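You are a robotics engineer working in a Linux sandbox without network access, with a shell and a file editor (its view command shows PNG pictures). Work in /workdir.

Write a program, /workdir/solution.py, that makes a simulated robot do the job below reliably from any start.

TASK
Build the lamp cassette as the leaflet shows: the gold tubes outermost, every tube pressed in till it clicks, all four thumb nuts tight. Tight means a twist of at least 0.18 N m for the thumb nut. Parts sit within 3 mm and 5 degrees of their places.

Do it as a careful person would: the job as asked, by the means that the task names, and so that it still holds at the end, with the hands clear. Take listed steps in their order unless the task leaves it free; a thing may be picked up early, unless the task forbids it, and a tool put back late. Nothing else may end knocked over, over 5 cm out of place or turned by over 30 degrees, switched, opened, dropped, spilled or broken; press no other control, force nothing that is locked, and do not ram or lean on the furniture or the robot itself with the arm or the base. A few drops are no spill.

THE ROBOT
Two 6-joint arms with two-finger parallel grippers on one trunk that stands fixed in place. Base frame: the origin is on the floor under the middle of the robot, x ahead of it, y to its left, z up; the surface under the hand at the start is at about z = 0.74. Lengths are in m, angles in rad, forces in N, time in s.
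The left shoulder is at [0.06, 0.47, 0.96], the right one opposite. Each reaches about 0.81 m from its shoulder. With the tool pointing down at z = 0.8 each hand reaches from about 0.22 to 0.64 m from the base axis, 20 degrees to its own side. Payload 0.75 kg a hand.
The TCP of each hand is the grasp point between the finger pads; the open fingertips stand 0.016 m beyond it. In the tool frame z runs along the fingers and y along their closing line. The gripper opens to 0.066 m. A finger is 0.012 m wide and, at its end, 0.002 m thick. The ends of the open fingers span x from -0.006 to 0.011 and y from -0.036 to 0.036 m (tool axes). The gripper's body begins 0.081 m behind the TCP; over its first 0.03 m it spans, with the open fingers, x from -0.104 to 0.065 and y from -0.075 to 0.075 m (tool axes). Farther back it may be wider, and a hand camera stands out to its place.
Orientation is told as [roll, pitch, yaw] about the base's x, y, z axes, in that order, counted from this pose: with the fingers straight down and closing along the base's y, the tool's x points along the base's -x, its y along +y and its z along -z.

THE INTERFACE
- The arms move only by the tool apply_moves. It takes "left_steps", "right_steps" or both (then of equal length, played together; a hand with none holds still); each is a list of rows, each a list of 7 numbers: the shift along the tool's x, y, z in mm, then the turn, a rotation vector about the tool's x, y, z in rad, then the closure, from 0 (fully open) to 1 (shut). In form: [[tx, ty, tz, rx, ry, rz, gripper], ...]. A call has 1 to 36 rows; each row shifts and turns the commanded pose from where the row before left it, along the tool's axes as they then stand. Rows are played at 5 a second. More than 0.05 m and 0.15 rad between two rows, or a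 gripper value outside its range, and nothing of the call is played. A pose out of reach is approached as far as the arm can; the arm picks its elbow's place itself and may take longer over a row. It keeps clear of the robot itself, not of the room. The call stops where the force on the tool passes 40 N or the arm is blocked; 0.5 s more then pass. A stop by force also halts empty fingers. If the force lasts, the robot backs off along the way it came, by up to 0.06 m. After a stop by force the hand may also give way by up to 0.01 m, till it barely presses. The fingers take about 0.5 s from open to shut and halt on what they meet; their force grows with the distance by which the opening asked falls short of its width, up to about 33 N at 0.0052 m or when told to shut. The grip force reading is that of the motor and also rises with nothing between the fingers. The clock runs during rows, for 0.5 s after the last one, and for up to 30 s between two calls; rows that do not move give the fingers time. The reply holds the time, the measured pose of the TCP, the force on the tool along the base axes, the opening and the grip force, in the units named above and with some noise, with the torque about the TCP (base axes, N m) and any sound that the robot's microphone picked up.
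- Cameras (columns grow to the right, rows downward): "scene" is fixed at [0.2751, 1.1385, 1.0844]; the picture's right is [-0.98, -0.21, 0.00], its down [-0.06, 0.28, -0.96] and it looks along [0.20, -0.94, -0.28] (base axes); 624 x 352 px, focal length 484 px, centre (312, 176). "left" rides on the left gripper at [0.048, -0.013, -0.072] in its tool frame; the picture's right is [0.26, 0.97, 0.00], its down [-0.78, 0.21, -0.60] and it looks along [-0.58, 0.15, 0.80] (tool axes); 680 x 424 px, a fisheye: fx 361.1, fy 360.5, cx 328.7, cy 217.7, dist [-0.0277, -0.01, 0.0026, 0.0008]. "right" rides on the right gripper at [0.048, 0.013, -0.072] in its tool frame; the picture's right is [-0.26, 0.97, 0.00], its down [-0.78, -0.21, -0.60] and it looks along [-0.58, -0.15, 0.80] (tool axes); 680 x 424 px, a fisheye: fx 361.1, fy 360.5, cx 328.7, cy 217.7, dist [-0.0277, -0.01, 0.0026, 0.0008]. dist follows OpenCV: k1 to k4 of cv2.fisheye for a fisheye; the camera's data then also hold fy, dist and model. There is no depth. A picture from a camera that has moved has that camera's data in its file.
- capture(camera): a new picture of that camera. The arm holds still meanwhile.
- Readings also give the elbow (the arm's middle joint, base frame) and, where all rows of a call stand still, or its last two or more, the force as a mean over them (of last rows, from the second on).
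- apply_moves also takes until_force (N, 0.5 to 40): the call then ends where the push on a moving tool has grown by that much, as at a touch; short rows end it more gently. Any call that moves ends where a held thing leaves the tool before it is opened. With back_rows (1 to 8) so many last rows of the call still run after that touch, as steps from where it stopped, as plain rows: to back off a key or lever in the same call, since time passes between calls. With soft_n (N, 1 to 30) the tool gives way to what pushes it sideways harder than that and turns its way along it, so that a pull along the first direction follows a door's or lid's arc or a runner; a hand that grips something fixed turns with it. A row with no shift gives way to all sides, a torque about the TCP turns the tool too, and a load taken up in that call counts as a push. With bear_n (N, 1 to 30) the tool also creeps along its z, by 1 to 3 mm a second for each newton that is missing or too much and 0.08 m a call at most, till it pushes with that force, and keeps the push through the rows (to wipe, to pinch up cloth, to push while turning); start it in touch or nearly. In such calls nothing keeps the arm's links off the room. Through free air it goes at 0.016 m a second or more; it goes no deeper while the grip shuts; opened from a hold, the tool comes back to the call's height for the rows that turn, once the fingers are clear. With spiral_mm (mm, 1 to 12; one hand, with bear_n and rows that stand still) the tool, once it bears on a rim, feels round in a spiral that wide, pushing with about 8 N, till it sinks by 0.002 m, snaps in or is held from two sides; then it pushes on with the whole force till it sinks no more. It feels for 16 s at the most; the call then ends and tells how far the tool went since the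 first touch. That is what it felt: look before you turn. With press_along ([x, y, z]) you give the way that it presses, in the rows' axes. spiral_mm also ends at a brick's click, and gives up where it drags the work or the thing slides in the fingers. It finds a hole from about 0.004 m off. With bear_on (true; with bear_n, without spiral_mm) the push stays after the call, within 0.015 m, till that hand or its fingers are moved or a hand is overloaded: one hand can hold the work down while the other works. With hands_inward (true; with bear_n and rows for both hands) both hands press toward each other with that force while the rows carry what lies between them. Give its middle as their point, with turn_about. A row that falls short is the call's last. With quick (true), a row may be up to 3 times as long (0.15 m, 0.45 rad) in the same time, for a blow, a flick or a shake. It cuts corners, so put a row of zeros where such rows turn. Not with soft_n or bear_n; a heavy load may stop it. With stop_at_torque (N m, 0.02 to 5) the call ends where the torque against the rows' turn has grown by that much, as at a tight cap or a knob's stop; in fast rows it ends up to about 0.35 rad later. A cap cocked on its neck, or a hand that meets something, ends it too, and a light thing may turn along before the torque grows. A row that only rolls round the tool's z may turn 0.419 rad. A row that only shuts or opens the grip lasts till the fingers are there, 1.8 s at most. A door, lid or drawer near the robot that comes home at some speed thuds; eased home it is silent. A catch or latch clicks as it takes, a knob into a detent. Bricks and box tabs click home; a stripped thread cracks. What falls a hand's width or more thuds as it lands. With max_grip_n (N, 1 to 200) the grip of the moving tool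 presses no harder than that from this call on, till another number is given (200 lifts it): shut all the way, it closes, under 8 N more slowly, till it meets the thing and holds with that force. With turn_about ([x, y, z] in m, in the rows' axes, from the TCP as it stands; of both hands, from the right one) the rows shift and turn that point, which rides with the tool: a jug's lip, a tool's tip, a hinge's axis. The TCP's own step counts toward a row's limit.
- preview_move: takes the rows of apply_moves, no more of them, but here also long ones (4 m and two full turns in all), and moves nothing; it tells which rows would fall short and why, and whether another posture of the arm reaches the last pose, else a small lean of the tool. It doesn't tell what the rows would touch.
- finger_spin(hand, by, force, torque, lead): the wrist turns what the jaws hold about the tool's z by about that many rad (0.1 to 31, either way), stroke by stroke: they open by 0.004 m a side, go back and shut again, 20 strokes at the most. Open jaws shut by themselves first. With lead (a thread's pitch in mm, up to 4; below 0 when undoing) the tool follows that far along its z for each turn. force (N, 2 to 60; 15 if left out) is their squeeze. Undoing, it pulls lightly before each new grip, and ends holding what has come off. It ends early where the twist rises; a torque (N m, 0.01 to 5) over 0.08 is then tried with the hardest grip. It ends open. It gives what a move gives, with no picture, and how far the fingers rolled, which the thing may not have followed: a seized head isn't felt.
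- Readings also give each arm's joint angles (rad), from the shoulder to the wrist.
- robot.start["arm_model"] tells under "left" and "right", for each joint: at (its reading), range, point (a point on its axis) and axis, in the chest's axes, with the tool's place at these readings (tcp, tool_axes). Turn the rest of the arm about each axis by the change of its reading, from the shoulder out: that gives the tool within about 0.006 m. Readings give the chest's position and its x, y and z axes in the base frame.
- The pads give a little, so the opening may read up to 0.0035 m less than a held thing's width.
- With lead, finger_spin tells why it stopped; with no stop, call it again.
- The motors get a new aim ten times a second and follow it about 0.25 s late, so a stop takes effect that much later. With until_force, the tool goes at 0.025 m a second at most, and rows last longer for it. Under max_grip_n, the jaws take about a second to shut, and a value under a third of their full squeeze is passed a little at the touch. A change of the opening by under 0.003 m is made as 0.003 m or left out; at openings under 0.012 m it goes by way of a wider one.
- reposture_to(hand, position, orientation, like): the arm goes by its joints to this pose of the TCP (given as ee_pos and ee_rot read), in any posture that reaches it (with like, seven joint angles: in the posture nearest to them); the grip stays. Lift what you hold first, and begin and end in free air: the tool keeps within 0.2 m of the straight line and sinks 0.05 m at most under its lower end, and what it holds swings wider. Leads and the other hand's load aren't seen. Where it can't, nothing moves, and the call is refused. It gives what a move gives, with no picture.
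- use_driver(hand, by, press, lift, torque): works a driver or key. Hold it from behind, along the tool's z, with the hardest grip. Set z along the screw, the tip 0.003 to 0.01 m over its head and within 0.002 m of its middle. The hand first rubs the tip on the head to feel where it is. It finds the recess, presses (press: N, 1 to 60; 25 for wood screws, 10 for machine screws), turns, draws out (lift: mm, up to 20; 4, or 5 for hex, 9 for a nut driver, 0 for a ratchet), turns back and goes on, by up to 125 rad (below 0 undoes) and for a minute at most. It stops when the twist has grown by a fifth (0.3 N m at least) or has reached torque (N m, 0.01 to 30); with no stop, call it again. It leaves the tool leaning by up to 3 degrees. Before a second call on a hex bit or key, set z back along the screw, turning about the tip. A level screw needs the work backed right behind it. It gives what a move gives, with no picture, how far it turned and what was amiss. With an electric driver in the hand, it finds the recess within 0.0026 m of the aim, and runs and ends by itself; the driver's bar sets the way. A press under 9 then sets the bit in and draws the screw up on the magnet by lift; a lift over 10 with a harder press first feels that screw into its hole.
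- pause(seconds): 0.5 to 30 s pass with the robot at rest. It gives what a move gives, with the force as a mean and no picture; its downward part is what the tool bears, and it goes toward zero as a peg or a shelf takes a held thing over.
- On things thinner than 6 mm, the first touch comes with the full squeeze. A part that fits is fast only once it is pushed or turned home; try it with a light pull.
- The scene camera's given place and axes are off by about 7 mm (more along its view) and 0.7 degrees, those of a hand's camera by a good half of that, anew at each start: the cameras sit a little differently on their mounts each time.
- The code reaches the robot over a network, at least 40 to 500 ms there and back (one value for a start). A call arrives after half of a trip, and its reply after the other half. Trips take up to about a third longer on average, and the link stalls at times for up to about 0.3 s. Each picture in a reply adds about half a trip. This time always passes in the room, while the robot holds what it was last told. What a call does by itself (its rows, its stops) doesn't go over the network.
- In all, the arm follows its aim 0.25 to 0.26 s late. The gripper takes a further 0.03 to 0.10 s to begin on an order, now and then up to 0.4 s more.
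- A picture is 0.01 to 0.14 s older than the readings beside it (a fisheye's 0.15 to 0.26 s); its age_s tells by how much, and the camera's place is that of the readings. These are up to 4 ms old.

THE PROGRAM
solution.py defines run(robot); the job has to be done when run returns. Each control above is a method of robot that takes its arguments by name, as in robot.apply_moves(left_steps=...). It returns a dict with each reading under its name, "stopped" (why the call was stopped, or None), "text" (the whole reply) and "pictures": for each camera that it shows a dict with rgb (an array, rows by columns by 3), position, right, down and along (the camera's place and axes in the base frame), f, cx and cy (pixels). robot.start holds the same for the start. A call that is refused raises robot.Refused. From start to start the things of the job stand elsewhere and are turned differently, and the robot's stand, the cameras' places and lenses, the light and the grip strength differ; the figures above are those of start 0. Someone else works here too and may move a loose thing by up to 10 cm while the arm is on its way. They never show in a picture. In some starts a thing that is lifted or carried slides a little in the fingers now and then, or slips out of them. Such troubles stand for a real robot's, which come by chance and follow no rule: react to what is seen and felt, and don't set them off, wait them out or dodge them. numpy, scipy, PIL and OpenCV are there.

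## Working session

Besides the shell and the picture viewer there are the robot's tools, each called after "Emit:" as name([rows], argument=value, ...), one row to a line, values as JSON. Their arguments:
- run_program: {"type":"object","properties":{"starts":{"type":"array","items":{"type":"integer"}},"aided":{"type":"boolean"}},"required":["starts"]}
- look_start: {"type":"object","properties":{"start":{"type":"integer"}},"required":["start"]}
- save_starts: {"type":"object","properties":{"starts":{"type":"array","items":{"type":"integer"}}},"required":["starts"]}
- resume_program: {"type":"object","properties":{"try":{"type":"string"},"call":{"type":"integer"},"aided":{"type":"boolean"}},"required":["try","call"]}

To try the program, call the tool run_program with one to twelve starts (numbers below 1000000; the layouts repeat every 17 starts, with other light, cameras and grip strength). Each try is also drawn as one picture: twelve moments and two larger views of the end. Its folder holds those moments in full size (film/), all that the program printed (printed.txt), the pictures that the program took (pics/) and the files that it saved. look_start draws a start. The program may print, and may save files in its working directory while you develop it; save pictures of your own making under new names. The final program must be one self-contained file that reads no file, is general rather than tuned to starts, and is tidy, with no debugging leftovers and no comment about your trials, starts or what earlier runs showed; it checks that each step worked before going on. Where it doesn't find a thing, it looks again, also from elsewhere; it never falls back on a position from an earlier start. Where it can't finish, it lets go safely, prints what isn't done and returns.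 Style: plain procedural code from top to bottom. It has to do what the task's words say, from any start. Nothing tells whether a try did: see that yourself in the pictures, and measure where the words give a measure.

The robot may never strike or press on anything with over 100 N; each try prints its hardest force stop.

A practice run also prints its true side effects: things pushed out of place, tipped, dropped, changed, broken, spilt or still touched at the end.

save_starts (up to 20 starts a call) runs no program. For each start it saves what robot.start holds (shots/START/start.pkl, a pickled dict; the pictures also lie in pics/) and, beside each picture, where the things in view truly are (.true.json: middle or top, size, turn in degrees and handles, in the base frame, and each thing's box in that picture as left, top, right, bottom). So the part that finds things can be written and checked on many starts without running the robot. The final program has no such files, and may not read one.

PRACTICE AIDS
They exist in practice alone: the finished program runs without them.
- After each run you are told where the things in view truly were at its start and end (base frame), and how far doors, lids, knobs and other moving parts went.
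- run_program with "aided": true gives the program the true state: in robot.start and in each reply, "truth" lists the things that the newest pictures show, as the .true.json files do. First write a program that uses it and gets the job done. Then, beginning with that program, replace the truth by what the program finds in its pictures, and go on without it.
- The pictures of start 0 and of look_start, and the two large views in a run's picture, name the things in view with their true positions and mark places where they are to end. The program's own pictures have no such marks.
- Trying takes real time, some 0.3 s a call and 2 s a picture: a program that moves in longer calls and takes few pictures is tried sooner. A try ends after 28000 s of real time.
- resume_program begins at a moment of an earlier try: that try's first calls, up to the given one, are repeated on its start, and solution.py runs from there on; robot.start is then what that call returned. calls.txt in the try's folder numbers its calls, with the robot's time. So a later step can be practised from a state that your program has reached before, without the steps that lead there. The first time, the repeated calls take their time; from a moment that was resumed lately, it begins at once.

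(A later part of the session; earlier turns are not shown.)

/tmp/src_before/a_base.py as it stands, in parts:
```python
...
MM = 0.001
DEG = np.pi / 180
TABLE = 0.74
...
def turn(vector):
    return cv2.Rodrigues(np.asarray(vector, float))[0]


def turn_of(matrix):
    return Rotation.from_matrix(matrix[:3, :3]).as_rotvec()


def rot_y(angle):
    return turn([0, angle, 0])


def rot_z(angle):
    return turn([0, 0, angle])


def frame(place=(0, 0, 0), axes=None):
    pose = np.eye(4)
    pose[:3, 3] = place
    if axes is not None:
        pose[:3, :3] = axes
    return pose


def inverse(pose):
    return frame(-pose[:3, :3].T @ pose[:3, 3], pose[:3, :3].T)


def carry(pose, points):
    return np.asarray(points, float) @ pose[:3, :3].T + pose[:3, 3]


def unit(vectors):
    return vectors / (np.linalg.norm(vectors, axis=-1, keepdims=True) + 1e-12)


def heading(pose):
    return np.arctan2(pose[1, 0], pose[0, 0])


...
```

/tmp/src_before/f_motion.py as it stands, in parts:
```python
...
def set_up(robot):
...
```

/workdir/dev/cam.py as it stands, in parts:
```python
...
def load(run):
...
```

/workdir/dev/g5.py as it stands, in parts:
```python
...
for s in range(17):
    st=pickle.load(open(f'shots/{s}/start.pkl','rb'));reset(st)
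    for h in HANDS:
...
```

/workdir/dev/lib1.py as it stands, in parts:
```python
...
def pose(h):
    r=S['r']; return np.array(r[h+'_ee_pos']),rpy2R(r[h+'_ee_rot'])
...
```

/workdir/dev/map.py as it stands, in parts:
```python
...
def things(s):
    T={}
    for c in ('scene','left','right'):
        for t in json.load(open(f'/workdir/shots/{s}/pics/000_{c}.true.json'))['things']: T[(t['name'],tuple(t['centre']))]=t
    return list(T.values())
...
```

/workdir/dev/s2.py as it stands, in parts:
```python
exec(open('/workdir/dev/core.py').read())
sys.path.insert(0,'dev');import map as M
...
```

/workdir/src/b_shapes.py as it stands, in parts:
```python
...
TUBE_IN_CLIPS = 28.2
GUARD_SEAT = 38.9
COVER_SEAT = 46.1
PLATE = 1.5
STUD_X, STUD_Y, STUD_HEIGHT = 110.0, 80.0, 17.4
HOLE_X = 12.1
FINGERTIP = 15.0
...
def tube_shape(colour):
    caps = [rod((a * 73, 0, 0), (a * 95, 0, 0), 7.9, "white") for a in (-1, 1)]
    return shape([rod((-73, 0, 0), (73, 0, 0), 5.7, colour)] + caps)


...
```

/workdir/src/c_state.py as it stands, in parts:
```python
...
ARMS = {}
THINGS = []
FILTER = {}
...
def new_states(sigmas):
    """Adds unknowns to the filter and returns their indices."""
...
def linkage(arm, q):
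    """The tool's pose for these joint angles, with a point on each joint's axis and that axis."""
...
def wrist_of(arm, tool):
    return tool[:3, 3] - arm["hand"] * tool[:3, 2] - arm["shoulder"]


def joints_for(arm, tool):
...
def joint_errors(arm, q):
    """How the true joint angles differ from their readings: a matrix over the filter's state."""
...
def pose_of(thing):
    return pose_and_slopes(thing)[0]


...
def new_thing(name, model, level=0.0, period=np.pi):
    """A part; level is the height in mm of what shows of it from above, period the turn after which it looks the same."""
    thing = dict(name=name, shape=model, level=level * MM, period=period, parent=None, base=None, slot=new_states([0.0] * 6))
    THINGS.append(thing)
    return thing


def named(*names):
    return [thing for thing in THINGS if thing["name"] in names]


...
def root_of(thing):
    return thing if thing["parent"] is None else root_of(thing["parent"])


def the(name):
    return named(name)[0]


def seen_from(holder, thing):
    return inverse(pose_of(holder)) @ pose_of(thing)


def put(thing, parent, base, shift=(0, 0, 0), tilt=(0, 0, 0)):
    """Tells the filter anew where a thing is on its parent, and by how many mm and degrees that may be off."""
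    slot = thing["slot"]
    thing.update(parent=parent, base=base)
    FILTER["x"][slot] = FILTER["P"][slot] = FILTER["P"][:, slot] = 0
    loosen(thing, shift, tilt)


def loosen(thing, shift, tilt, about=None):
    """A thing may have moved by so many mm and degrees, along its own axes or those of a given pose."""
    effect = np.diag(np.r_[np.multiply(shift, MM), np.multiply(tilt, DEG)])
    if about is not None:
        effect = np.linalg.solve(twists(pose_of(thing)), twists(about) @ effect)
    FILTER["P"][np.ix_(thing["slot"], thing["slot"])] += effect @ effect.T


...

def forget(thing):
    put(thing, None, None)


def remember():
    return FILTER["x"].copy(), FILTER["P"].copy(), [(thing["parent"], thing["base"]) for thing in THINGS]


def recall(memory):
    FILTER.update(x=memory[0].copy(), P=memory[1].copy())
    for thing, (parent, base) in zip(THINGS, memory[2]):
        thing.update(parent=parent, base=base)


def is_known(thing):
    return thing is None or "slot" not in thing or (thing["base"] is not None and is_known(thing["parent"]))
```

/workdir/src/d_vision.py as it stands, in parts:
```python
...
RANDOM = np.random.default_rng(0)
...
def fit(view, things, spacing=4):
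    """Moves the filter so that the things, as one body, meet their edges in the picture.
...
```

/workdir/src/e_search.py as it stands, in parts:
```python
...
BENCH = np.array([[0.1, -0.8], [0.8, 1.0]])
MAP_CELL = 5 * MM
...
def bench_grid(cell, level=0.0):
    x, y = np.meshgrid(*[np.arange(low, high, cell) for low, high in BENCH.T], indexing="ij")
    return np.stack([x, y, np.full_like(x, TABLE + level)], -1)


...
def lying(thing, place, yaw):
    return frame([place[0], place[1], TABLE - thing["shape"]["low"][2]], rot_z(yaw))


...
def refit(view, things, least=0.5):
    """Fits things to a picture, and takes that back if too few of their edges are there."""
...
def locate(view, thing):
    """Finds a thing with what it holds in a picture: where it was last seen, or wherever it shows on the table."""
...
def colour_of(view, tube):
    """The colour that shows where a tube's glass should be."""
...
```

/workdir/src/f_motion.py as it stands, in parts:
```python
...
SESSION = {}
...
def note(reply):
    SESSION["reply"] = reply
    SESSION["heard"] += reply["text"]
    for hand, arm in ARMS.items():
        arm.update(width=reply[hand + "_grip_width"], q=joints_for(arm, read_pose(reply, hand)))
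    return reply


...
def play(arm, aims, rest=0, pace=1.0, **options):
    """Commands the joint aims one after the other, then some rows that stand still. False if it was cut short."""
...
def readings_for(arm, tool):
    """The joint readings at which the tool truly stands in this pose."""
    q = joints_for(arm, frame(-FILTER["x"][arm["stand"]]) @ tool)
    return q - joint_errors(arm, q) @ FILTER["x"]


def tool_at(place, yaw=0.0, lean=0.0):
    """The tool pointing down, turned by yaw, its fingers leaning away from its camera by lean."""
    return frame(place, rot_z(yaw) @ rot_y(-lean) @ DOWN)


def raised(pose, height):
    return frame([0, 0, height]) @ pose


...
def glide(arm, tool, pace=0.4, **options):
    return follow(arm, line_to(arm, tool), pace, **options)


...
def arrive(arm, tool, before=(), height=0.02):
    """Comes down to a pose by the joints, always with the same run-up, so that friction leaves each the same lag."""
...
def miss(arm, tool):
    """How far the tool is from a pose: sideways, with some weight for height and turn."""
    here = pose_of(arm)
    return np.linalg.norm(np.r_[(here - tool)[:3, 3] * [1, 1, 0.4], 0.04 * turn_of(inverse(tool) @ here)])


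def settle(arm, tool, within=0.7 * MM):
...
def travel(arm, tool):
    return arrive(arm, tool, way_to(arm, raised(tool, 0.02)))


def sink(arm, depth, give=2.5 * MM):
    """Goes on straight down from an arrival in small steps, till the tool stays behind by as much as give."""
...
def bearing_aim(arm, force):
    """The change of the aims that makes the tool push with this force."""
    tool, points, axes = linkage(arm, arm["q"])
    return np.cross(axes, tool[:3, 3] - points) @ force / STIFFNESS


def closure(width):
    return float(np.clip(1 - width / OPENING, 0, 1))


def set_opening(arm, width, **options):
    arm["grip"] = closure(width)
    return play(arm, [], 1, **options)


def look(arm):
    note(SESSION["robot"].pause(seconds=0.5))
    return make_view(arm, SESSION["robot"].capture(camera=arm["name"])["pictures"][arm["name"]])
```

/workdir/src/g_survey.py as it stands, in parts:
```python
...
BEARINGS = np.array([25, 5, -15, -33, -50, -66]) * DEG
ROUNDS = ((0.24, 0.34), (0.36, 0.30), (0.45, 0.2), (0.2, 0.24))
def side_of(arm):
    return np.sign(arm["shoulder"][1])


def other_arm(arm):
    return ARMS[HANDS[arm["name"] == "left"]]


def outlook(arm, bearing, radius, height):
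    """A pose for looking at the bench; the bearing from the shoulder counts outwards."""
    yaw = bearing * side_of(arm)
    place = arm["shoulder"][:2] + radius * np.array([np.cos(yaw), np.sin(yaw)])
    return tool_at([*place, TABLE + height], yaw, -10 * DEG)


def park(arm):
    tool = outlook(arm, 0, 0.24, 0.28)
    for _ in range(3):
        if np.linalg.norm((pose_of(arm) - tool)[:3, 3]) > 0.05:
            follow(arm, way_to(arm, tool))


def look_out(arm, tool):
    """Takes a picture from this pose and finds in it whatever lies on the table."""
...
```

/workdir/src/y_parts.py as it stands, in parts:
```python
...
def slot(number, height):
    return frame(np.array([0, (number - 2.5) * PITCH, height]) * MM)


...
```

View /workdir/v/a.png

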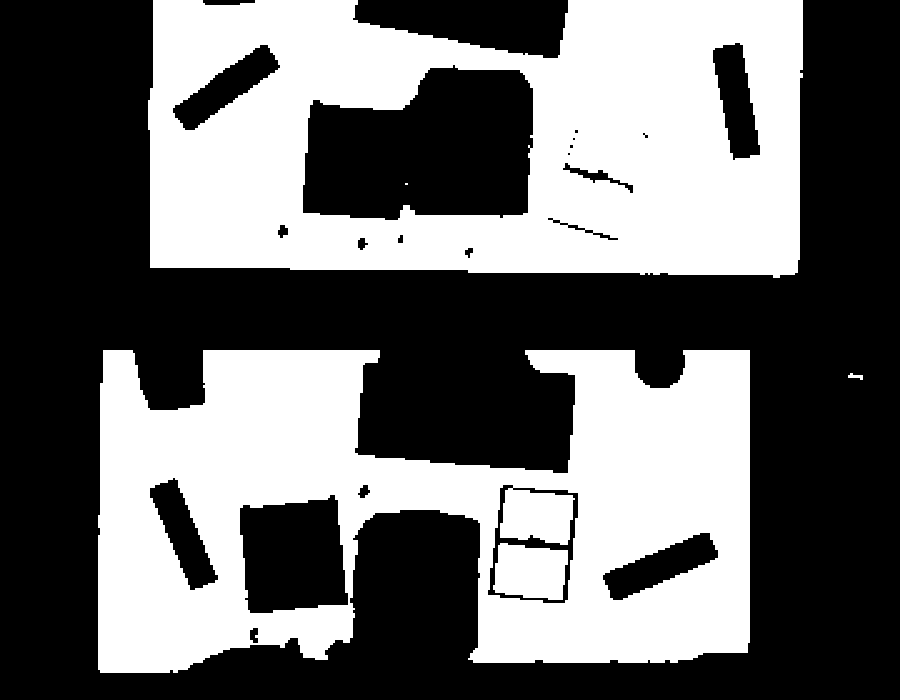

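```bash
cd /workdir; python3 - <<'EOF'
def sub(f,a,b,n=1):
    s=open(f).read();assert a in s,(f,a);open(f,'w').write(s.replace(a,b,n))
sub('src/f_motion.py','''    """The joint readings at which the tool truly stands in this pose."""
    q = joints_for(arm, frame(-FILTER["x"][arm["stand"]]) @ tool)
    return q - joint_errors(arm, q) @ FILTER["x"]
''','''    """The joint readings at which the tool truly stands in this pose, or as near as a slightly bent arm gets."""
    q = joints_for(arm, frame(-FILTER["x"][arm["stand"]]) @ tool)
    q -= joint_errors(arm, q) @ FILTER["x"]
    return q + max(arm["kink"] + 0.3 - q[2], 0) * np.array([0, -0.5, 1, 0, -0.5, 0])
''')
sub('src/f_motion.py','''def look(arm):''','''def roll(arm, angle, **options):
    """Turns the last joint alone. False if it was cut short."""
    count = int(abs(angle) / 0.41) + 1
    rows = [[0, 0, 0, 0, 0, angle / count, arm["grip"]]] * count
    reply = note(SESSION["robot"].apply_moves(**{arm["name"] + "_steps": rows}, **options))
    arm["aim"] = arm["q"] if reply["stopped"] else arm["aim"] + [0, 0, 0, 0, 0, angle]
    return not reply["stopped"]


def look(arm):''')
sub('src/c_state.py','''def forget(thing):
    put(thing, None, None)
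''','''def forget(thing):
    thing["last seen"] = pose_of(thing)[:3, 3]
    put(thing, None, None)
''')
sub('src/c_state.py','period=period, parent=None, base=None, slot=new_states([0.0] * 6))','period=period, parent=None, base=None, home=False,\n                 slot=new_states([0.0] * 6))')
EOF
cat >> src/g_survey.py <<'EOF'
def look_towards(place):
    """Looks at a place on the bench with the free hand that is nearer to it."""
    arm = min(ARMS.values(), key=lambda arm: np.linalg.norm(place - arm["shoulder"]) + (arm["load"] is not None))
    way = (place - arm["shoulder"])[:2]
    radius = np.clip(np.linalg.norm(way) - 0.15, 0.22, 0.45)
    return look_out(arm, outlook(arm, np.arctan2(way[1], way[0]) * side_of(arm), radius, 0.28))


def search(thing):
    """Looks for a lost thing, first where it was last seen and then all over the bench."""
    if not is_known(thing) and "last seen" in thing:
        look_towards(thing["last seen"])
    for radius, height in ROUNDS:
        for arm in ARMS.values():
            for bearing in BEARINGS:
                if not is_known(thing) and arm["load"] is None:
                    look_out(arm, outlook(arm, bearing, radius, height))
    if not is_known(thing):
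        raise RuntimeError("the %s is nowhere to be seen" % thing["name"])


def spot(view, thing):
    """Fits a thing, and first what it lies on, to a picture; what isn't there is forgotten."""
    root = root_of(thing)
    loosen(root, (1, 1, 0), (0, 0, 0.3 if root["period"] else 0))
    if not locate(view, root):
        forget(root)
    elif root is not thing and not refit(view, [thing]):
        forget(thing)
    return is_known(thing)


EOF
cat > src/h_plan.py <<'EOF'
# ---------------------------------------------------------------- choosing grips and where the housing should stand

# For each part: the middle of its grip (mm), and for each way to take it the hand's yaw, the width (mm) and a penalty.
GRIPS = dict(ruby=((0, 0, 0), [(0, 11.4, 0)]), gold=((0, 0, 0), [(0, 11.4, 0)]), nut=((0, 0, 12.5), [(0, 25, 0)]),
             guard=((0, 0, 14), [(0, 11, 0), (90, 38.6, 0.5)]),
             cover=((8, 0, 12.5), [(180, 52, 0), (0, 52, 1.5), (90, 16, 10), (-90, 16, 10)]))
PLAY = 14 * MM
EASY, HOPELESS = 6, 60
HAND_BODY = np.array([(x, y, -73) for x in np.linspace(-110, 70, 13) for y in np.linspace(-80, 80, 11)]) * MM
CAMERA_BODY = np.array([(x, y, z) for x in np.linspace(-26, 26, 5) for y in np.linspace(-26, 26, 5) for z in (-25, 4)]) * MM


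def grip_at(middle, yaw, lean=0.0):
    """The tool's pose with the middle of the pads' ends on this point."""
    return tool_at(middle, yaw, lean) @ frame([0, 0, -FINGERTIP / 2 * MM])


def strain(arm, tool):
    """How awkward a pose is: near the arm's full stretch, the end of a joint's range or the robot's trunk."""
    q = readings_for(arm, tool)
    span = max(np.linalg.norm(wrist_of(arm, pose)) for pose in (tool, linkage(arm, q)[0]))
    to_trunk = tool[0, 3] - 0.1 * tool[0, 2] - 0.03 * abs(tool[0, 1]) - 0.185
    to_stop = np.minimum(q - arm["limits"][:, 0], arm["limits"][:, 1] - q).min()
    excess = [(span - 0.55) / 0.0175, (span - 0.585) / 0.002, (0.025 - to_trunk) / 0.005, (0.35 - to_stop) / 0.04]
    return (np.maximum(excess, 0) ** 2).sum() + (q[5] / 2.6) ** 4


def crowding(arm, tool, opening, spared):
    """A penalty for how near the hand comes to the table and to other things than the one it is after."""
    fingers = [finger["shape"]["point"][::3] + [0, finger["side"] * opening / 2, 0] for finger in arm["fingers"]]
    points = carry(tool, np.vstack(fingers + [HAND_BODY, carry(arm["mount"], CAMERA_BODY)]))
    gap = points[:, 2].min() - TABLE
    for thing in THINGS:
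        if thing is not spared and is_known(thing):
            local, model = carry(inverse(pose_of(thing)), points), thing["shape"]
            local = local[((local > model["low"] - 4 * MM) & (local < model["high"] + 4 * MM)).all(1)]
            if len(local):
                gap = min(gap, *[(local @ body["normals"].T - body["levels"]).max(1).min() for body in model["solids"]])
    return (max(3 * MM - gap, 0) / (0.6 * MM)) ** 2


def best_turn(arm, thing, pose, grip, width):
    """Of the turns about its axis that leave a thing the same, the one that suits this grip best: cost and turn."""
    turns = [frame(axes=rot_z(angle)) for angle in np.arange(0, 6.28, thing["period"] or 15 * DEG)]
    costs = np.array([strain(arm, pose @ turned @ grip) for turned in turns])
    best = (np.inf, turns[costs.argmin()])
    for k in np.argsort(costs):
        if costs[k] < min(best[0], HOPELESS):
            cost = costs[k] + crowding(arm, pose @ turns[k] @ grip, width + PLAY, thing)
            best = min(best, (cost, turns[k]), key=cost_of)
    return best


def cost_of(plan):
    return plan[0]


def grips_on(arm, thing):
    """The ways in which an arm can pick a thing up: cost, the tool's pose in the thing's frame, and width."""
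    middle, ways = GRIPS[thing["name"]]
    grips = []
    for yaw, width, penalty in ways:
        for lean in range(-20, 41, 5):
            grip = grip_at(np.multiply(middle, MM), yaw * DEG, lean * DEG)
            cost, turned = best_turn(arm, thing, pose_of(thing), grip, width * MM)
            grips.append((cost + penalty + (lean / 15) ** 2, turned @ grip, width * MM))
    return sorted([grip for grip in grips if grip[0] < HOPELESS], key=cost_of)


def best_grip(arm, thing, grips, goal):
    """The grip that is best both for picking a thing up and for putting it into the goal's pose."""
    best = (np.inf, None, None)
    for cost, grip, width in grips:
        if cost < best[0]:
            best = min(best, (cost + best_turn(arm, thing, goal, grip, width)[0], grip, width), key=cost_of)
    return best


def housing_axis(towards):
    """That way along the housing's own axes which is nearest to a direction of the base."""
    axes = np.vstack([np.eye(3)[:2], -np.eye(3)[:2]])
    return axes[(axes @ pose_of(the("housing"))[:3, :3].T @ towards).argmax()]


def in_the_way(shift):
    """The things on the table that the housing would meet on a shift along one of its axes."""
    housing = the("housing")
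    way, size = unit(shift), housing["shape"]["high"]
    across = np.cross(way, [0, 0, 1])
    found = []
    for thing in THINGS:
        if thing is not housing and thing["parent"] is None and is_known(thing):
            points = carry(seen_from(housing, thing), thing["shape"]["point"])
            ahead = points @ way - np.abs(way) @ size
            beside = np.abs(points @ across) - np.abs(across) @ size
            if ((ahead > 0) & (ahead < np.linalg.norm(shift) + 10 * MM) & (beside < (12 if thing["name"] == "nut" else 4) * MM)).any():
                found.append(thing)
    return found


def near_edge():
    """The x of the table's edge in front of the robot."""
    bare = SESSION["bare"][:, np.abs(bench_grid(MAP_CELL)[0, :, 1]) < 0.5]
    return BENCH[0, 0] + MAP_CELL * np.argmax(bare.mean(1) > 0.3)


def with_best_shift(arm, plan_for, spared=None):
    """The best plan for an arm, if need be with the housing pushed towards its side: that plan and the shift."""
    housing, way = the("housing"), housing_axis([0, side_of(arm), 0])
    best, base = plan_for() + (None,), housing["base"]
    for distance in np.arange(0.03, 0.3, 0.015):
        penalty = EASY / 2 + distance / 0.05
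        if penalty > best[0] or any(thing is not spared for thing in in_the_way(distance * way)):
            break
        housing["base"] = base @ frame(distance * way)
        if pose_of(housing)[0, 3] > near_edge() + 0.07:
            cost, *plan = plan_for()
            best = min(best, (cost + penalty, *plan, distance * way), key=cost_of)
        housing["base"] = base
    return best


def free_place(arm, thing):
    """A pose for a thing on the bare table within easy reach, clear of other things and of the housing's ways."""
    grid, free = bench_grid(MAP_CELL)[..., :2], SESSION["bare"].astype(np.uint8)
    for other in THINGS:
        if other is not thing and other["parent"] is None and is_known(other):
            points = carry(pose_of(other), other["shape"]["point"])[:, :2]
            if other["name"] == "housing":
                points = np.vstack([points, points - [0.3, 0]])
            cv2.fillConvexPoly(free, cv2.convexHull(np.int32((points - BENCH[0]) / MAP_CELL)[:, ::-1]), 0)
    room = cv2.distanceTransform(free, cv2.DIST_L2, 3) * MAP_CELL - np.linalg.norm(thing["shape"]["high"][:2])
    reach = np.linalg.norm(grid - arm["shoulder"][:2], axis=2)
    awkward = np.maximum(reach - 0.5, 0) + np.maximum(0.25 - grid[..., 0], 0)
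    merit = np.minimum(room, 0.035) - awkward - 0.02 * np.linalg.norm(grid - pose_of(thing)[:2, 3], axis=2)
    return lying(thing, grid.reshape(-1, 2)[merit.argmax()], heading(pose_of(thing)))


EOF
cat > src/i_handle.py <<'EOF'
# ---------------------------------------------------------------- taking and placing

# For each part: how far above its seat it can first catch on something, and how far above it comes to rest (mm).
CATCH = dict(ruby=(5, 0), gold=(5, 0), guard=(8.3, 0), cover=(STUD_HEIGHT, 0), nut=(STUD_HEIGHT - PLATE, 6.2))


def still_holds(arm):
    """Whether the fingers are still apart by the load's width; a load that is gone is forgotten."""
    if arm["load"] is not None and abs(arm["width"] - arm["held width"]) > 4 * MM:
        forget(arm["load"])
        arm["load"] = None
    return arm["load"] is not None


def check_hold(view):
    """Fits the held thing to a picture: where it was in the fingers, or slid if that fits clearly better."""
    arm = view["arm"]
    if not still_holds(arm):
        return False
    thing, memory = arm["load"], remember()
    loosen(thing, (0.15, 0.05, 0.15), (0.1, 0.3, 0.1), pose_of(arm))
    firm, kept = fit(view, [thing]) or 0, remember()
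    recall(memory)
    loosen(thing, (3, 0.2, 3), (1, 6, 1), pose_of(arm))
    if (fit(view, [thing]) or 0) < max(firm + 0.04, 0.5):
        recall(kept)
    return True


def take(arm, thing, grip, width):
    """Picks a thing up. False if it wasn't where it was expected, or isn't in the hand afterwards."""
    park(other_arm(arm))
    arm["grip"], planned = closure(width + PLAY), pose_of(thing) @ grip
    travel(arm, raised(planned, 0.05))
    for height in (0.02, 0):
        view = look(arm)
        refit(view, arm["fingers"])
        if not spot(view, thing):
            return False
        tool = pose_of(thing) @ grip
        if np.linalg.norm((tool - planned)[:3, 3]) > 0.02 or np.linalg.norm(turn_of(inverse(tool) @ planned)) > 8 * DEG:
            return False
        if not settle(arm, raised(tool, height), 1.5 * MM if height else 0.8 * MM):
            return False
    if miss(arm, pose_of(thing) @ grip) > 3 * MM:
        return False
    off = seen_from(arm, thing) @ grip
    set_opening(arm, 0)
    if abs(arm["width"] - width) > 4 * MM:
        set_opening(arm, width + PLAY)
        loosen(thing, (5, 5, 0), (0, 0, 3 if thing["period"] else 0))
        return False
    put(thing, arm, frame(off[:3, 3] * [1, 0, 1], rot_y(turn_of(off)[1])) @ inverse(grip))
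    loosen(thing, (0.8, 0.3, 0.8), (0.7, 1, 0.7), pose_of(arm))
    arm.update({"load": thing, "held width": arm["width"]})
    glide(arm, raised(pose_of(arm), 0.05))
    return check_hold(look(arm))


def tool_for(arm, pose):
    """The tool's pose that gives the held thing this pose."""
    return pose @ inverse(seen_from(arm, arm["load"]))


def let_go(arm, holder, base):
    """Opens the fingers round a thing that rests, and lifts the hand off it."""
    thing = arm["load"]
    set_opening(arm, arm["held width"] + (9 * MM if thing["name"] in ("ruby", "gold") else PLAY))
    arm["load"] = None
    put(thing, holder, base, (1, 1, 1.5), (0.5, 0.5, 0.5 if thing["period"] else 0))
    glide(arm, raised(pose_of(arm), 0.045))


def set_down(arm):
    """Puts what the hand holds onto a free place on the table."""
    thing = arm["load"]
    goal = free_place(arm, thing)
    goal = goal @ best_turn(arm, thing, goal, seen_from(thing, arm), arm["held width"])[1]
    tool = tool_for(arm, goal)
    travel(arm, raised(tool, 5 * MM))
    sink(arm, 12 * MM)
    if still_holds(arm):
        let_go(arm, None, goal)
        put(thing, None, goal, (4, 4, 0.2), (0.05, 0.05, 3 if thing["period"] else 0))
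        spot(look(arm), thing)


def inspect_seat(arm, holder):
    """Fits the held thing and the place where it is to go to a new picture."""
    view = look(arm)
    if not (check_hold(view) and spot(view, root_of(holder))):
        return False
    if holder["parent"] is not None:
        refit(view, [holder], 0.35)
    return True


def clicked():
    return "snap" in SESSION["heard"] or "click" in SESSION["heard"]


def press_home(arm):
    """Pushes the held tube down ever harder, till it has clicked."""
    aim = arm["aim"]
    for force in (8, 12, 16, 20, 24, 28):
        done = clicked()
        if not play(arm, [aim + bearing_aim(arm, [0, 0, -force])], 2, 0.3) or done:
            break
    play(arm, [aim], 1, 0.3)


def height_over(holder, seat, thing):
    return (inverse(seat) @ seen_from(holder, thing))[2, 3]


def insert(arm, holder, seat):
    """Brings the held thing down onto its seat; where it catches, it tries again a little to the side."""
    thing = arm["load"]
    catch, rest = np.array(CATCH[thing["name"]]) * MM
    for attempt in range(30):
        if attempt % 6 == 0:
            for _ in range(2):
                arrive(arm, tool_for(arm, raised(pose_of(holder) @ seat, catch + 7 * MM)))
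                if not inspect_seat(arm, holder):
                    return False
        radius, angle = 0.55 * MM * np.sqrt(attempt % 15), 2.4 * attempt
        aside = frame([radius * np.cos(angle), radius * np.sin(angle), 0])
        arrive(arm, tool_for(arm, raised(pose_of(holder) @ seat @ aside, catch + 0.7 * MM)))
        sink(arm, catch - rest + 3 * MM)
        if not still_holds(arm):
            return False
        if height_over(holder, seat, thing) < rest + 3 * MM:
            if not inspect_seat(arm, holder):
                return False
            if height_over(holder, seat, thing) < rest + 3 * MM:
                return True
            glide(arm, tool_for(arm, raised(pose_of(holder) @ seat, catch + 20 * MM)))
    return False


def place(arm, holder, seat):
    """Puts the held thing into its seat, lets go and checks that it sits there."""
    thing = arm["load"]
    catch, rest = np.array(CATCH[thing["name"]]) * MM
    seat = seat @ best_turn(arm, thing, pose_of(holder) @ seat, seen_from(thing, arm), arm["held width"])[1]
    park(other_arm(arm))
    loosen(the("housing"), (2, 2, 0.1), (0.02, 0.02, 0.5))
    if holder["parent"] is not None:
        put(holder, holder["parent"], holder["base"], (0.6, 0.6, 0.3), (0, 0, 0.3))
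    aside = np.eye(4)
    if thing["name"] == "cover":
        aside[0, 3] = -12 * MM if seen_from(thing, arm)[0, 0] > 0 else 36 * MM
    for view_from in (raised(aside, catch + 45 * MM), raised(aside, catch + 28 * MM)):
        tool = tool_for(arm, pose_of(holder) @ seat @ view_from)
        (travel if miss(arm, tool) > 0.02 else arrive)(arm, tool)
        if not inspect_seat(arm, holder):
            return False
    SESSION["heard"] = ""
    if not insert(arm, holder, seat):
        return False
    if thing["name"] in ("ruby", "gold"):
        press_home(arm)
    let_go(arm, holder, raised(seat, rest))
    loosen(the("housing"), (1, 1, 0), (0, 0, 0.3))
    if not spot(look(arm), thing):
        return False
    off = inverse(raised(seat, rest)) @ seen_from(holder, thing)
    sits = np.linalg.norm(off[:3, 3]) < 3 * MM and np.linalg.norm(turn_of(off)) < 4 * DEG
    thing["home"] = sits and (clicked() or thing["name"] not in ("ruby", "gold"))
    return thing["home"]


# ---------------------------------------------------------------- moving the housing

def shove(arm, shift, from_inside=False):
    """Slides the housing along one of its axes with the open fingers: behind it, or inside its leading wall."""
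    housing, way = the("housing"), unit(shift)
    park(other_arm(arm))
    goal = carry(pose_of(housing), shift)
    for _ in range(3):
        if from_inside:
            wall, top = (97, COVER_SEAT) if way[0] else (109, GUARD_SEAT)
            start = (way * (wall - 19) + [0, 0, top - 13 + FINGERTIP]) * MM
        else:
            start = -way * (np.abs(way) @ housing["shape"]["high"] + 19 * MM) + [0, 0, (30 + FINGERTIP) * MM]
        yaw = np.arctan2(way[1], way[0])
        hand = min((tool_at(start, yaw + flip) for flip in (0, np.pi)), key=lambda hand: strain(arm, pose_of(housing) @ hand))
        arm["grip"] = closure(0.063)
        travel(arm, raised(pose_of(housing) @ hand, 0.05))
        if not spot(look(arm), housing):
            search(housing)
            continue
        distance = carry(inverse(pose_of(housing)), goal) @ way
        if distance < 12 * MM:
            break
        if arrive(arm, pose_of(housing) @ hand):
            glide(arm, pose_of(housing) @ frame(way * (distance + 17 * MM)) @ hand, 0.15)
            moved = max((seen_from(housing, arm)[:3, 3] - start) @ way - 10 * MM, 0)
            put(housing, None, pose_of(housing) @ frame(way * moved), (5, 5, 0.2), (0.05, 0.05, 2))
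            glide(arm, frame(pose_of(housing)[:3, :3] @ way * -8 * MM) @ pose_of(arm))
    look_towards(pose_of(housing)[:3, 3])


# ---------------------------------------------------------------- tightening

STROKE = 2.7
TIGHT = 0.18


def stance(arm, nut):
    """The tool upright round a nut, with its last joint at the start of a stroke."""
    middle = carry(pose_of(nut), [0, 0, 14.5 * MM])
    return grip_at(middle, readings_for(arm, grip_at(middle, 0))[5] + STROKE)


def twist_reading(arm):
    return -np.dot(SESSION["reply"][arm["name"] + "_torque"], pose_of(arm)[:3, 2])


def twists_on(arm, count):
    """Turns on in small steps, and gives the mean reading of the twist."""
    readings = []
    for _ in range(count):
        roll(arm, 0.05)
        readings.append(twist_reading(arm))
    return np.mean(readings)


def tighten(arm, nut):
    """Screws a nut down stroke by stroke, then twists it slowly till the measured twist is well over the mark."""
    park(other_arm(arm))
    arm["grip"], snug, best = closure(0.038), False, 0
    travel(arm, raised(stance(arm, nut), 0.03))
    loosen(the("housing"), (2, 2, 0.1), (0.02, 0.02, 0.5))
    if not spot(look(arm), nut):
        return False
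    for _ in range(20):
        arrive(arm, stance(arm, nut))
        loosen(nut, (0.2, 0.2, 1), (0, 0, 0))
        if not spot(look(arm), nut):
            return False
        settle(arm, stance(arm, nut), 1.5 * MM)
        friction = twists_on(arm, 5) if snug else 0
        set_opening(arm, 0)
        if snug:
            for _ in range(6):
                best = max(best, twists_on(arm, 3) - friction)
                if best > TIGHT + 0.1:
                    break
        if best < TIGHT + 0.04:
            snug = not roll(arm, STROKE - arm["aim"][5], stop_at_torque=0.12)
        set_opening(arm, 0.038)
        if best > TIGHT + 0.04:
            break
        roll(arm, -STROKE - arm["aim"][5])
    glide(arm, raised(pose_of(arm), 0.03))
    loosen(nut, (0.2, 0.2, 1), (0, 0, 0))
    return spot(look(arm), nut) and best > TIGHT + 0.04 and seen_from(nut["parent"], nut)[2, 3] < (PLATE + 2.5) * MM


EOF
cat > src/z_job.py <<'EOF'
def bring_housing_near():
    """Draws the housing to where the hands reach all of it; nuts that lie in its way are put aside first."""
    housing, arm = the("housing"), ARMS["left"]
    for _ in range(10):
        search(housing)
        surplus = pose_of(housing)[0, 3] - max(near_edge() + 0.105, 0.36)
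        if -0.02 < surplus < 0.015:
            return
        shift = housing_axis([-surplus, 0, 0]) * abs(surplus)
        nuts = [thing for thing in in_the_way(shift) if thing["name"] == "nut"]
        if nuts:
            grips = grips_on(arm, nuts[0])
            if grips and take(arm, nuts[0], *grips[0][1:]):
                set_down(arm)
            search(nuts[0])
            continue
        while in_the_way(shift) and np.linalg.norm(shift) > 0.015:
            shift *= 0.9
        if in_the_way(shift):
            return
        shove(arm, shift, from_inside=True)


def sort_tubes():
    """Tells the ruby tubes from the gold ones."""
    cradle, tubes = the("cradle"), named("tube")
    for attempt in range(4):
        search(cradle)
        view = look_towards(pose_of(cradle)[:3, 3] + RANDOM.normal(0, 0.03 * attempt, 3))
        colours = [colour_of(view, tube) for tube in tubes]
        if colours.count("ruby") == 4 and colours.count("gold") == 2:
            break
    missing = ["ruby"] * (4 - colours.count("ruby")) + ["gold"] * (2 - colours.count("gold"))
    if len(missing) != sum(colour not in ("ruby", "gold") for colour in colours):
        raise RuntimeError("the tubes' colours can't be told apart")
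    for tube, colour in zip(tubes, colours):
        if colour not in ("ruby", "gold"):
            colour = missing.pop()
            forget(tube)
        tube.update(name=colour, shape=tube_shape(colour))


def plan_part(name, holder, seat):
    """The best choice of a part of this kind and of an arm: cost, grip, width, shift of the housing, arm and part."""
    plans = []
    for thing in named(name):
        for arm in ARMS.values():
            grips = [] if thing["home"] else grips_on(arm, thing)
            if grips:
                plan = with_best_shift(arm, lambda: best_grip(arm, thing, grips, pose_of(holder) @ seat), thing)
                plans.append(plan + (arm, thing))
    return min(plans, key=cost_of, default=(np.inf,))


def install(name, holder, seat):
    """Fits one part of this kind into a seat."""
    for _ in range(8):
        for thing in [the("housing")] + named(name):
            search(root_of(thing))
        cost, *plan = plan_part(name, holder, seat)
        if cost > HOPELESS:
            raise RuntimeError("a %s part or its seat is out of reach" % name)
        grip, width, shift, arm, thing = plan
        if not take(arm, thing, grip, width):
            continue
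        if shift is not None:
            shove(other_arm(arm), shift)
        for _ in range(3):
            if still_holds(arm):
                search(the("housing"))
                if place(arm, holder, seat):
                    return
        if still_holds(arm):
            set_down(arm)
    raise RuntimeError("a %s part won't go into its seat" % name)


def plan_twist(nut):
    """The arm that is best placed to tighten a nut: cost, shift of the housing and arm."""
    def cost(arm):
        return min(strain(arm, grip_at(pose_of(nut)[:3, 3], yaw)) for yaw in (-np.pi / 2, np.pi / 2)),
    return min((with_best_shift(arm, lambda: cost(arm)) + (arm,) for arm in ARMS.values()), key=cost_of)


def tighten_nut(nut):
    for _ in range(3):
        search(the("housing"))
        cost, shift, arm = plan_twist(nut)
        if shift is not None:
            shove(other_arm(arm), shift)
        if tighten(arm, nut):
            return
    raise RuntimeError("a thumb nut isn't tight")


def build():
    housing = the("housing")
    survey()
    bring_housing_near()
    sort_tubes()
    for number in (1, 2, 3, 4):
        install("ruby", housing, slot(number, TUBE_IN_CLIPS))
    for number in (0, 5):
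        install("gold", housing, slot(number, TUBE_IN_CLIPS))
    install("guard", housing, frame([0, 0, GUARD_SEAT * MM]))
    ends = sorted(named("studs"), key=lambda studs: -pose_of(studs)[:2, 3].sum())
    for studs in ends:
        install("cover", studs, np.eye(4))
    for studs in ends:
        for y in (-STUD_Y, STUD_Y):
            install("nut", studs, frame(np.array([HOLE_X, y, PLATE]) * MM))
    for nut in sorted(named("nut"), key=lambda nut: np.linalg.norm(pose_of(nut)[:3, 3] - ARMS["left"]["shoulder"])):
        tighten_nut(nut)


def run(robot):
    set_up(robot)
    try:
        build()
        print("The lamp cassette is built.")
    except RuntimeError as trouble:
        print("The lamp cassette isn't finished:", trouble)
    for arm in ARMS.values():
        if still_holds(arm):
            set_down(arm)
        park(arm)
EOF
cat > dev/plan.py <<'EOF'
# dry run of the planner on the true layouts
exec(open('/workdir/dev/core.py').read());exec(open('/workdir/src/z_job.py').read())
sys.path.insert(0,'dev');import map as M
class R: pass
def shove(arm,shift,from_inside=False):
    H=the('housing');H['base']=H['base']@frame(shift);print('[shove %s %.0f -> %s]'%(arm['name'][0],np.linalg.norm(shift)/MM,pose_of(H)[:2,3]),end=' ')
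def take(arm,thing,grip,width):
    put(thing,arm,inverse(grip));arm.update({'load':thing,'held width':width,'width':width});arm['g']=grip;return True
def set_down(arm):
    th=arm['load'];g=free_place(arm,th);put(th,None,g);arm['load']=None;print('[aside %s]'%g[:2,3],end=' ')
def place(arm,holder,seat):
    th=arm['load'];put(th,holder,seat);th['home']=True;arm['load']=None;return True
_pp=plan_part
def plan_part(name,holder,seat):
    p=_pp(name,holder,seat)
    if len(p)>1 and p[1] is not None: print('%s%s:%.0f/%d/%d'%(name[0],p[4]['name'][0].upper(),p[0],round(np.degrees(np.arcsin(p[1][2,0]))*-1),p[2]/MM),end=' ')
    return p
def tighten(arm,nut): print('T%s:%.0f'%(arm['name'][0].upper(),plan_twist(nut)[0]),end=' ');return True
def survey(): pass
def sort_tubes():
    for t,c in zip(named('tube'),['ruby']*4+['gold']*2): t['name']=c
for s in map(int,sys.argv[1:]):
    r=R();r.start=pickle.load(open(f'shots/{s}/start.pkl','rb'));set_up(r);FILTER['x'][:]=0;T=M.things(s);t0=time.time()
    for t in T:
        for th in THINGS:
            if th['base'] is None and th['name'] in t['name']: put(th,None,lying(th,t['centre'],t['yaw']*DEG));break
    edge=min(t['centre'][0] for t in T if 'nut' in t['name'])-0.04;g=bench_grid(MAP_CELL)
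    SESSION['bare']=(g[...,0]>edge)&(g[...,1]<0.7)&(g[...,1]>-0.6)
    print(s,end=': ')
    try: build()
    except RuntimeError as e: print('FAIL',e,end='')
    print(' %.0fs'%(time.time()-t0),flush=True)
EOF
(python3 dev/plan.py 0 1 2 3 4 5 6 7 8 > /tmp/p1 2>&1 & python3 dev/plan.py 9 10 11 12 13 14 15 16 > /tmp/p2 2>&1; wait); cat /tmp/p1 /tmp/p2
```

```text
0: [aside [0.45 0.45]] [aside [0.3  0.35]] [shove l 126 -> [0.36 0.05]] rL:0/0/11 rL:0/0/11 rL:0/0/11 rL:1/10/11 gL:2/-5/11 gL:15/15/11 gR:2/20/38 cL:2/-15/52 cR:0/5/52 nL:5/30/25 nL:0/0/25 nL:0/0/25 nL:0/0/25 TL:0 TL:0 TL:0 [shove l 75 -> [ 0.36 -0.02]] TR:0  3s
1: [aside [0.37 0.46]] [shove l 126 -> [0.41 0.11]] rL:0/0/11 rL:0/0/11 rL:0/0/11 rL:0/5/11 gL:3/-5/11 gL:28/15/11 gR:6/15/11 [shove l 105 -> [0.4 0. ]] cL:0/0/52 cR:0/0/52 nL:0/5/25 nL:0/0/25 nL:3/20/25 nL:9/20/25 [shove r 120 -> [0.41 0.12]] TL:0 TL:0 TL:0 [shove l 120 -> [0.4 0. ]] TR:0  4s
2: [aside [0.29 0.42]] [shove l 73 -> [0.36 0.06]] rL:0/0/11 rL:0/0/11 rL:0/0/11 rL:0/0/11 gL:2/-5/11 gL:4/-5/11 gR:2/20/11 cL:0/0/52 cR:0/0/52 nL:0/0/25 nL:0/0/25 nL:0/5/25 nL:5/30/25 TL:0 TL:0 TR:0 [shove l 30 -> [0.36 0.03]] TR:0  3s
3: [shove l 85 -> [0.38 0.1 ]] rL:0/0/11 rL:0/0/11 rL:0/0/11 rL:0/0/11 gL:2/-5/11 gL:2/-5/11 gR:5/10/11 [shove l 90 -> [0.38 0.01]] cL:0/0/52 cR:0/0/52 nL:0/0/25 nL:0/0/25 nL:2/20/25 nL:35/40/25 [shove r 45 -> [0.38 0.06]] TL:0 TL:0 TR:0 [shove l 45 -> [0.38 0.01]] TR:0  3s
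4: [shove l 93 -> [0.41 0.17]] rL:0/0/11 rL:0/0/11 rL:0/0/11 rL:0/0/11 gL:2/-5/11 gL:19/-5/11 gR:30/40/11 [shove l 90 -> [0.4  0.08]] cL:0/0/52 cR:1/0/52 nL:0/0/25 nL:0/0/25 nL:0/0/25 nL:4/30/25 TL:0 TL:0 TL:0 [shove l 45 -> [0.39 0.03]] TR:0  3s
5: [aside [0.31 0.47]] [shove l 83 -> [0.36 0.04]] rL:0/0/11 rL:0/0/11 rL:0/0/11 rL:0/5/11 gL:2/-5/11 gL:7/-5/11 gR:1/15/11 cL:0/-5/52 cR:0/-5/52 nL:0/0/25 nL:0/0/25 nL:1/15/25 nL:6/20/25 [shove r 45 -> [0.36 0.08]] TL:0 TL:0 TR:0 [shove l 75 -> [0.36 0.01]] TR:0  3s
6: [aside [0.33 0.53]] [shove l 105 -> [0.38 0.04]] rL:0/0/11 rL:0/0/11 rL:0/5/11 rL:1/15/11 gL:2/-5/11 gL:16/15/11 gR:2/20/11 cL:0/0/52 cR:0/0/52 nL:0/0/25 nL:0/0/25 nL:0/5/25 nL:8/35/25 TL:0 TL:0 TR:0 TR:1  3s
7: [aside [0.32 0.55]] [aside [0.27 0.42]] [shove l 83 -> [0.36 0.1 ]] rL:0/0/11 rL:0/0/11 rL:0/0/11 rL:0/0/11 gL:2/-5/11 gL:2/-5/11 gR:5/5/11 [shove l 105 -> [ 0.36 -0.  ]] cL:0/0/52 cR:0/0/52 nL:0/0/25 nL:0/0/25 nL:3/25/25 nL:7/10/25 [shove r 135 -> [0.36 0.13]] TL:0 TL:0 TR:0 [shove l 105 -> [0.36 0.03]] TR:0  4s
8: [aside [0.3  0.29]] [aside [0.3  0.36]] [shove l 86 -> [0.36 0.08]] rL:0/0/11 rL:0/0/11 rL:0/0/11 rL:0/0/11 gL:2/-5/11 gL:2/-5/11 gR:5/5/11 [shove l 90 -> [ 0.37 -0.01]] cL:0/0/52 cR:2/-15/52 nL:0/0/25 nL:0/0/25 nL:4/25/25 nL:6/15/25 [shove r 120 -> [0.36 0.11]] TL:0 TL:0 TL:0 [shove l 105 -> [0.37 0.01]] TR:0  4s
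9: [aside [0.34 0.54]] [shove l 122 -> [0.39 0.1 ]] rL:0/0/11 rL:0/0/11 rL:0/0/11 rL:0/0/11 gL:3/-5/11 gL:2/-5/11 gR:6/5/11 [shove l 120 -> [ 0.39 -0.02]] cR:6/-10/52 [shove l 90 -> [ 0.39 -0.11]] cL:5/0/52 [shove r 75 -> [ 0.39 -0.03]] nL:8/20/25 [shove r 150 -> [0.39 0.12]] nL:0/0/25 nL:0/0/25 nL:0/0/25 TL:0 TL:0 TL:0 [shove l 195 -> [ 0.39 -0.08]] TR:0  6s
10: [shove l 76 -> [0.41 0.1 ]] rL:0/0/11 rL:0/0/11 rL:0/0/11 rL:0/5/11 gL:7/-5/11 FAIL a gold part or its seat is out of reach 1s
11: [shove l 124 -> [0.37 0.08]] rL:0/0/11 rL:0/0/11 rL:0/0/11 rL:0/0/11 gL:2/-5/11 gL:2/-5/11 gR:3/25/38 cL:2/-15/52 cR:5/0/52 [shove l 75 -> [0.34 0.01]] nL:8/25/25 [shove r 75 -> [0.37 0.08]] nL:0/5/25 nL:0/0/25 nL:0/0/25 TL:0 TR:0 TL:3 [shove l 45 -> [0.35 0.04]] TR:0  4s
12: [shove l 111 -> [0.41 0.15]] rL:0/0/11 rL:0/0/11 rL:0/0/11 rL:0/0/11 gL:3/-5/11 gL:27/-5/11 gR:19/35/38 [shove l 135 -> [0.44 0.02]] cL:0/0/52 cR:1/5/52 nL:0/0/25 nL:0/0/25 nL:5/10/25 [shove r 75 -> [0.42 0.09]] nL:5/10/25 [shove r 90 -> [0.41 0.18]] TL:0 TL:0 TL:0 [shove l 300 -> [ 0.46 -0.11]] TR:5  4s
13: [aside [0.35 0.45]] [shove l 122 -> [0.36 0.02]] rL:0/0/11 rL:0/0/11 rL:0/5/11 rL:1/10/11 gL:2/-5/11 gL:7/-5/11 [shove r 30 -> [0.36 0.05]] gR:2/20/11 cL:0/0/52 cR:0/0/52 nL:0/0/25 nL:0/0/25 nL:0/10/25 nL:6/30/25 TL:0 TL:0 TR:0 [shove l 30 -> [0.36 0.02]] TR:0  3s
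14: [aside [0.37 0.28]] [aside [0.37 0.35]] [shove l 101 -> [0.42 0.09]] rL:1/10/11 rL:0/0/11 rL:0/0/11 rL:0/0/11 gL:8/-5/11 [shove r 30 -> [0.42 0.12]] gL:21/-5/11 gR:6/5/11 [shove l 150 -> [ 0.41 -0.03]] cL:8/-15/52 [shove r 135 -> [0.42 0.1 ]] cR:9/20/52 [shove l 60 -> [0.41 0.04]] nL:8/25/25 [shove r 75 -> [0.42 0.12]] nL:0/0/25 nL:0/0/25 nL:0/0/25 TL:0 TL:0 TL:0 [shove l 210 -> [ 0.41 -0.09]] TR:0  5s
15: [shove l 35 -> [0.36 0.15]] rL:0/0/11 rL:0/0/11 rL:0/0/11 rL:0/0/11 gL:2/-5/11 gL:2/-5/11 gR:6/5/11 [shove l 150 -> [0.36 0.  ]] cR:5/-10/52 [shove l 60 -> [ 0.36 -0.06]] cL:1/5/52 nL:7/15/25 [shove r 165 -> [0.36 0.11]] nL:0/0/25 nL:0/-5/25 nL:0/-5/25 TL:0 TR:0 TL:0 [shove l 135 -> [ 0.36 -0.03]] TR:0  6s
16: [shove l 39 -> [0.36 0.07]] rL:0/0/11 rL:0/0/11 rL:0/0/11 rL:0/0/11 gL:5/-5/11 gL:2/-5/11 gR:4/25/38 cL:2/10/52 cR:4/0/52 [shove l 30 -> [0.36 0.04]] nL:5/30/25 nL:0/0/25 nL:0/0/25 nL:0/0/25 TL:0 TL:0 TL:0 [shove l 75 -> [ 0.36 -0.03]] TR:0  4s
```

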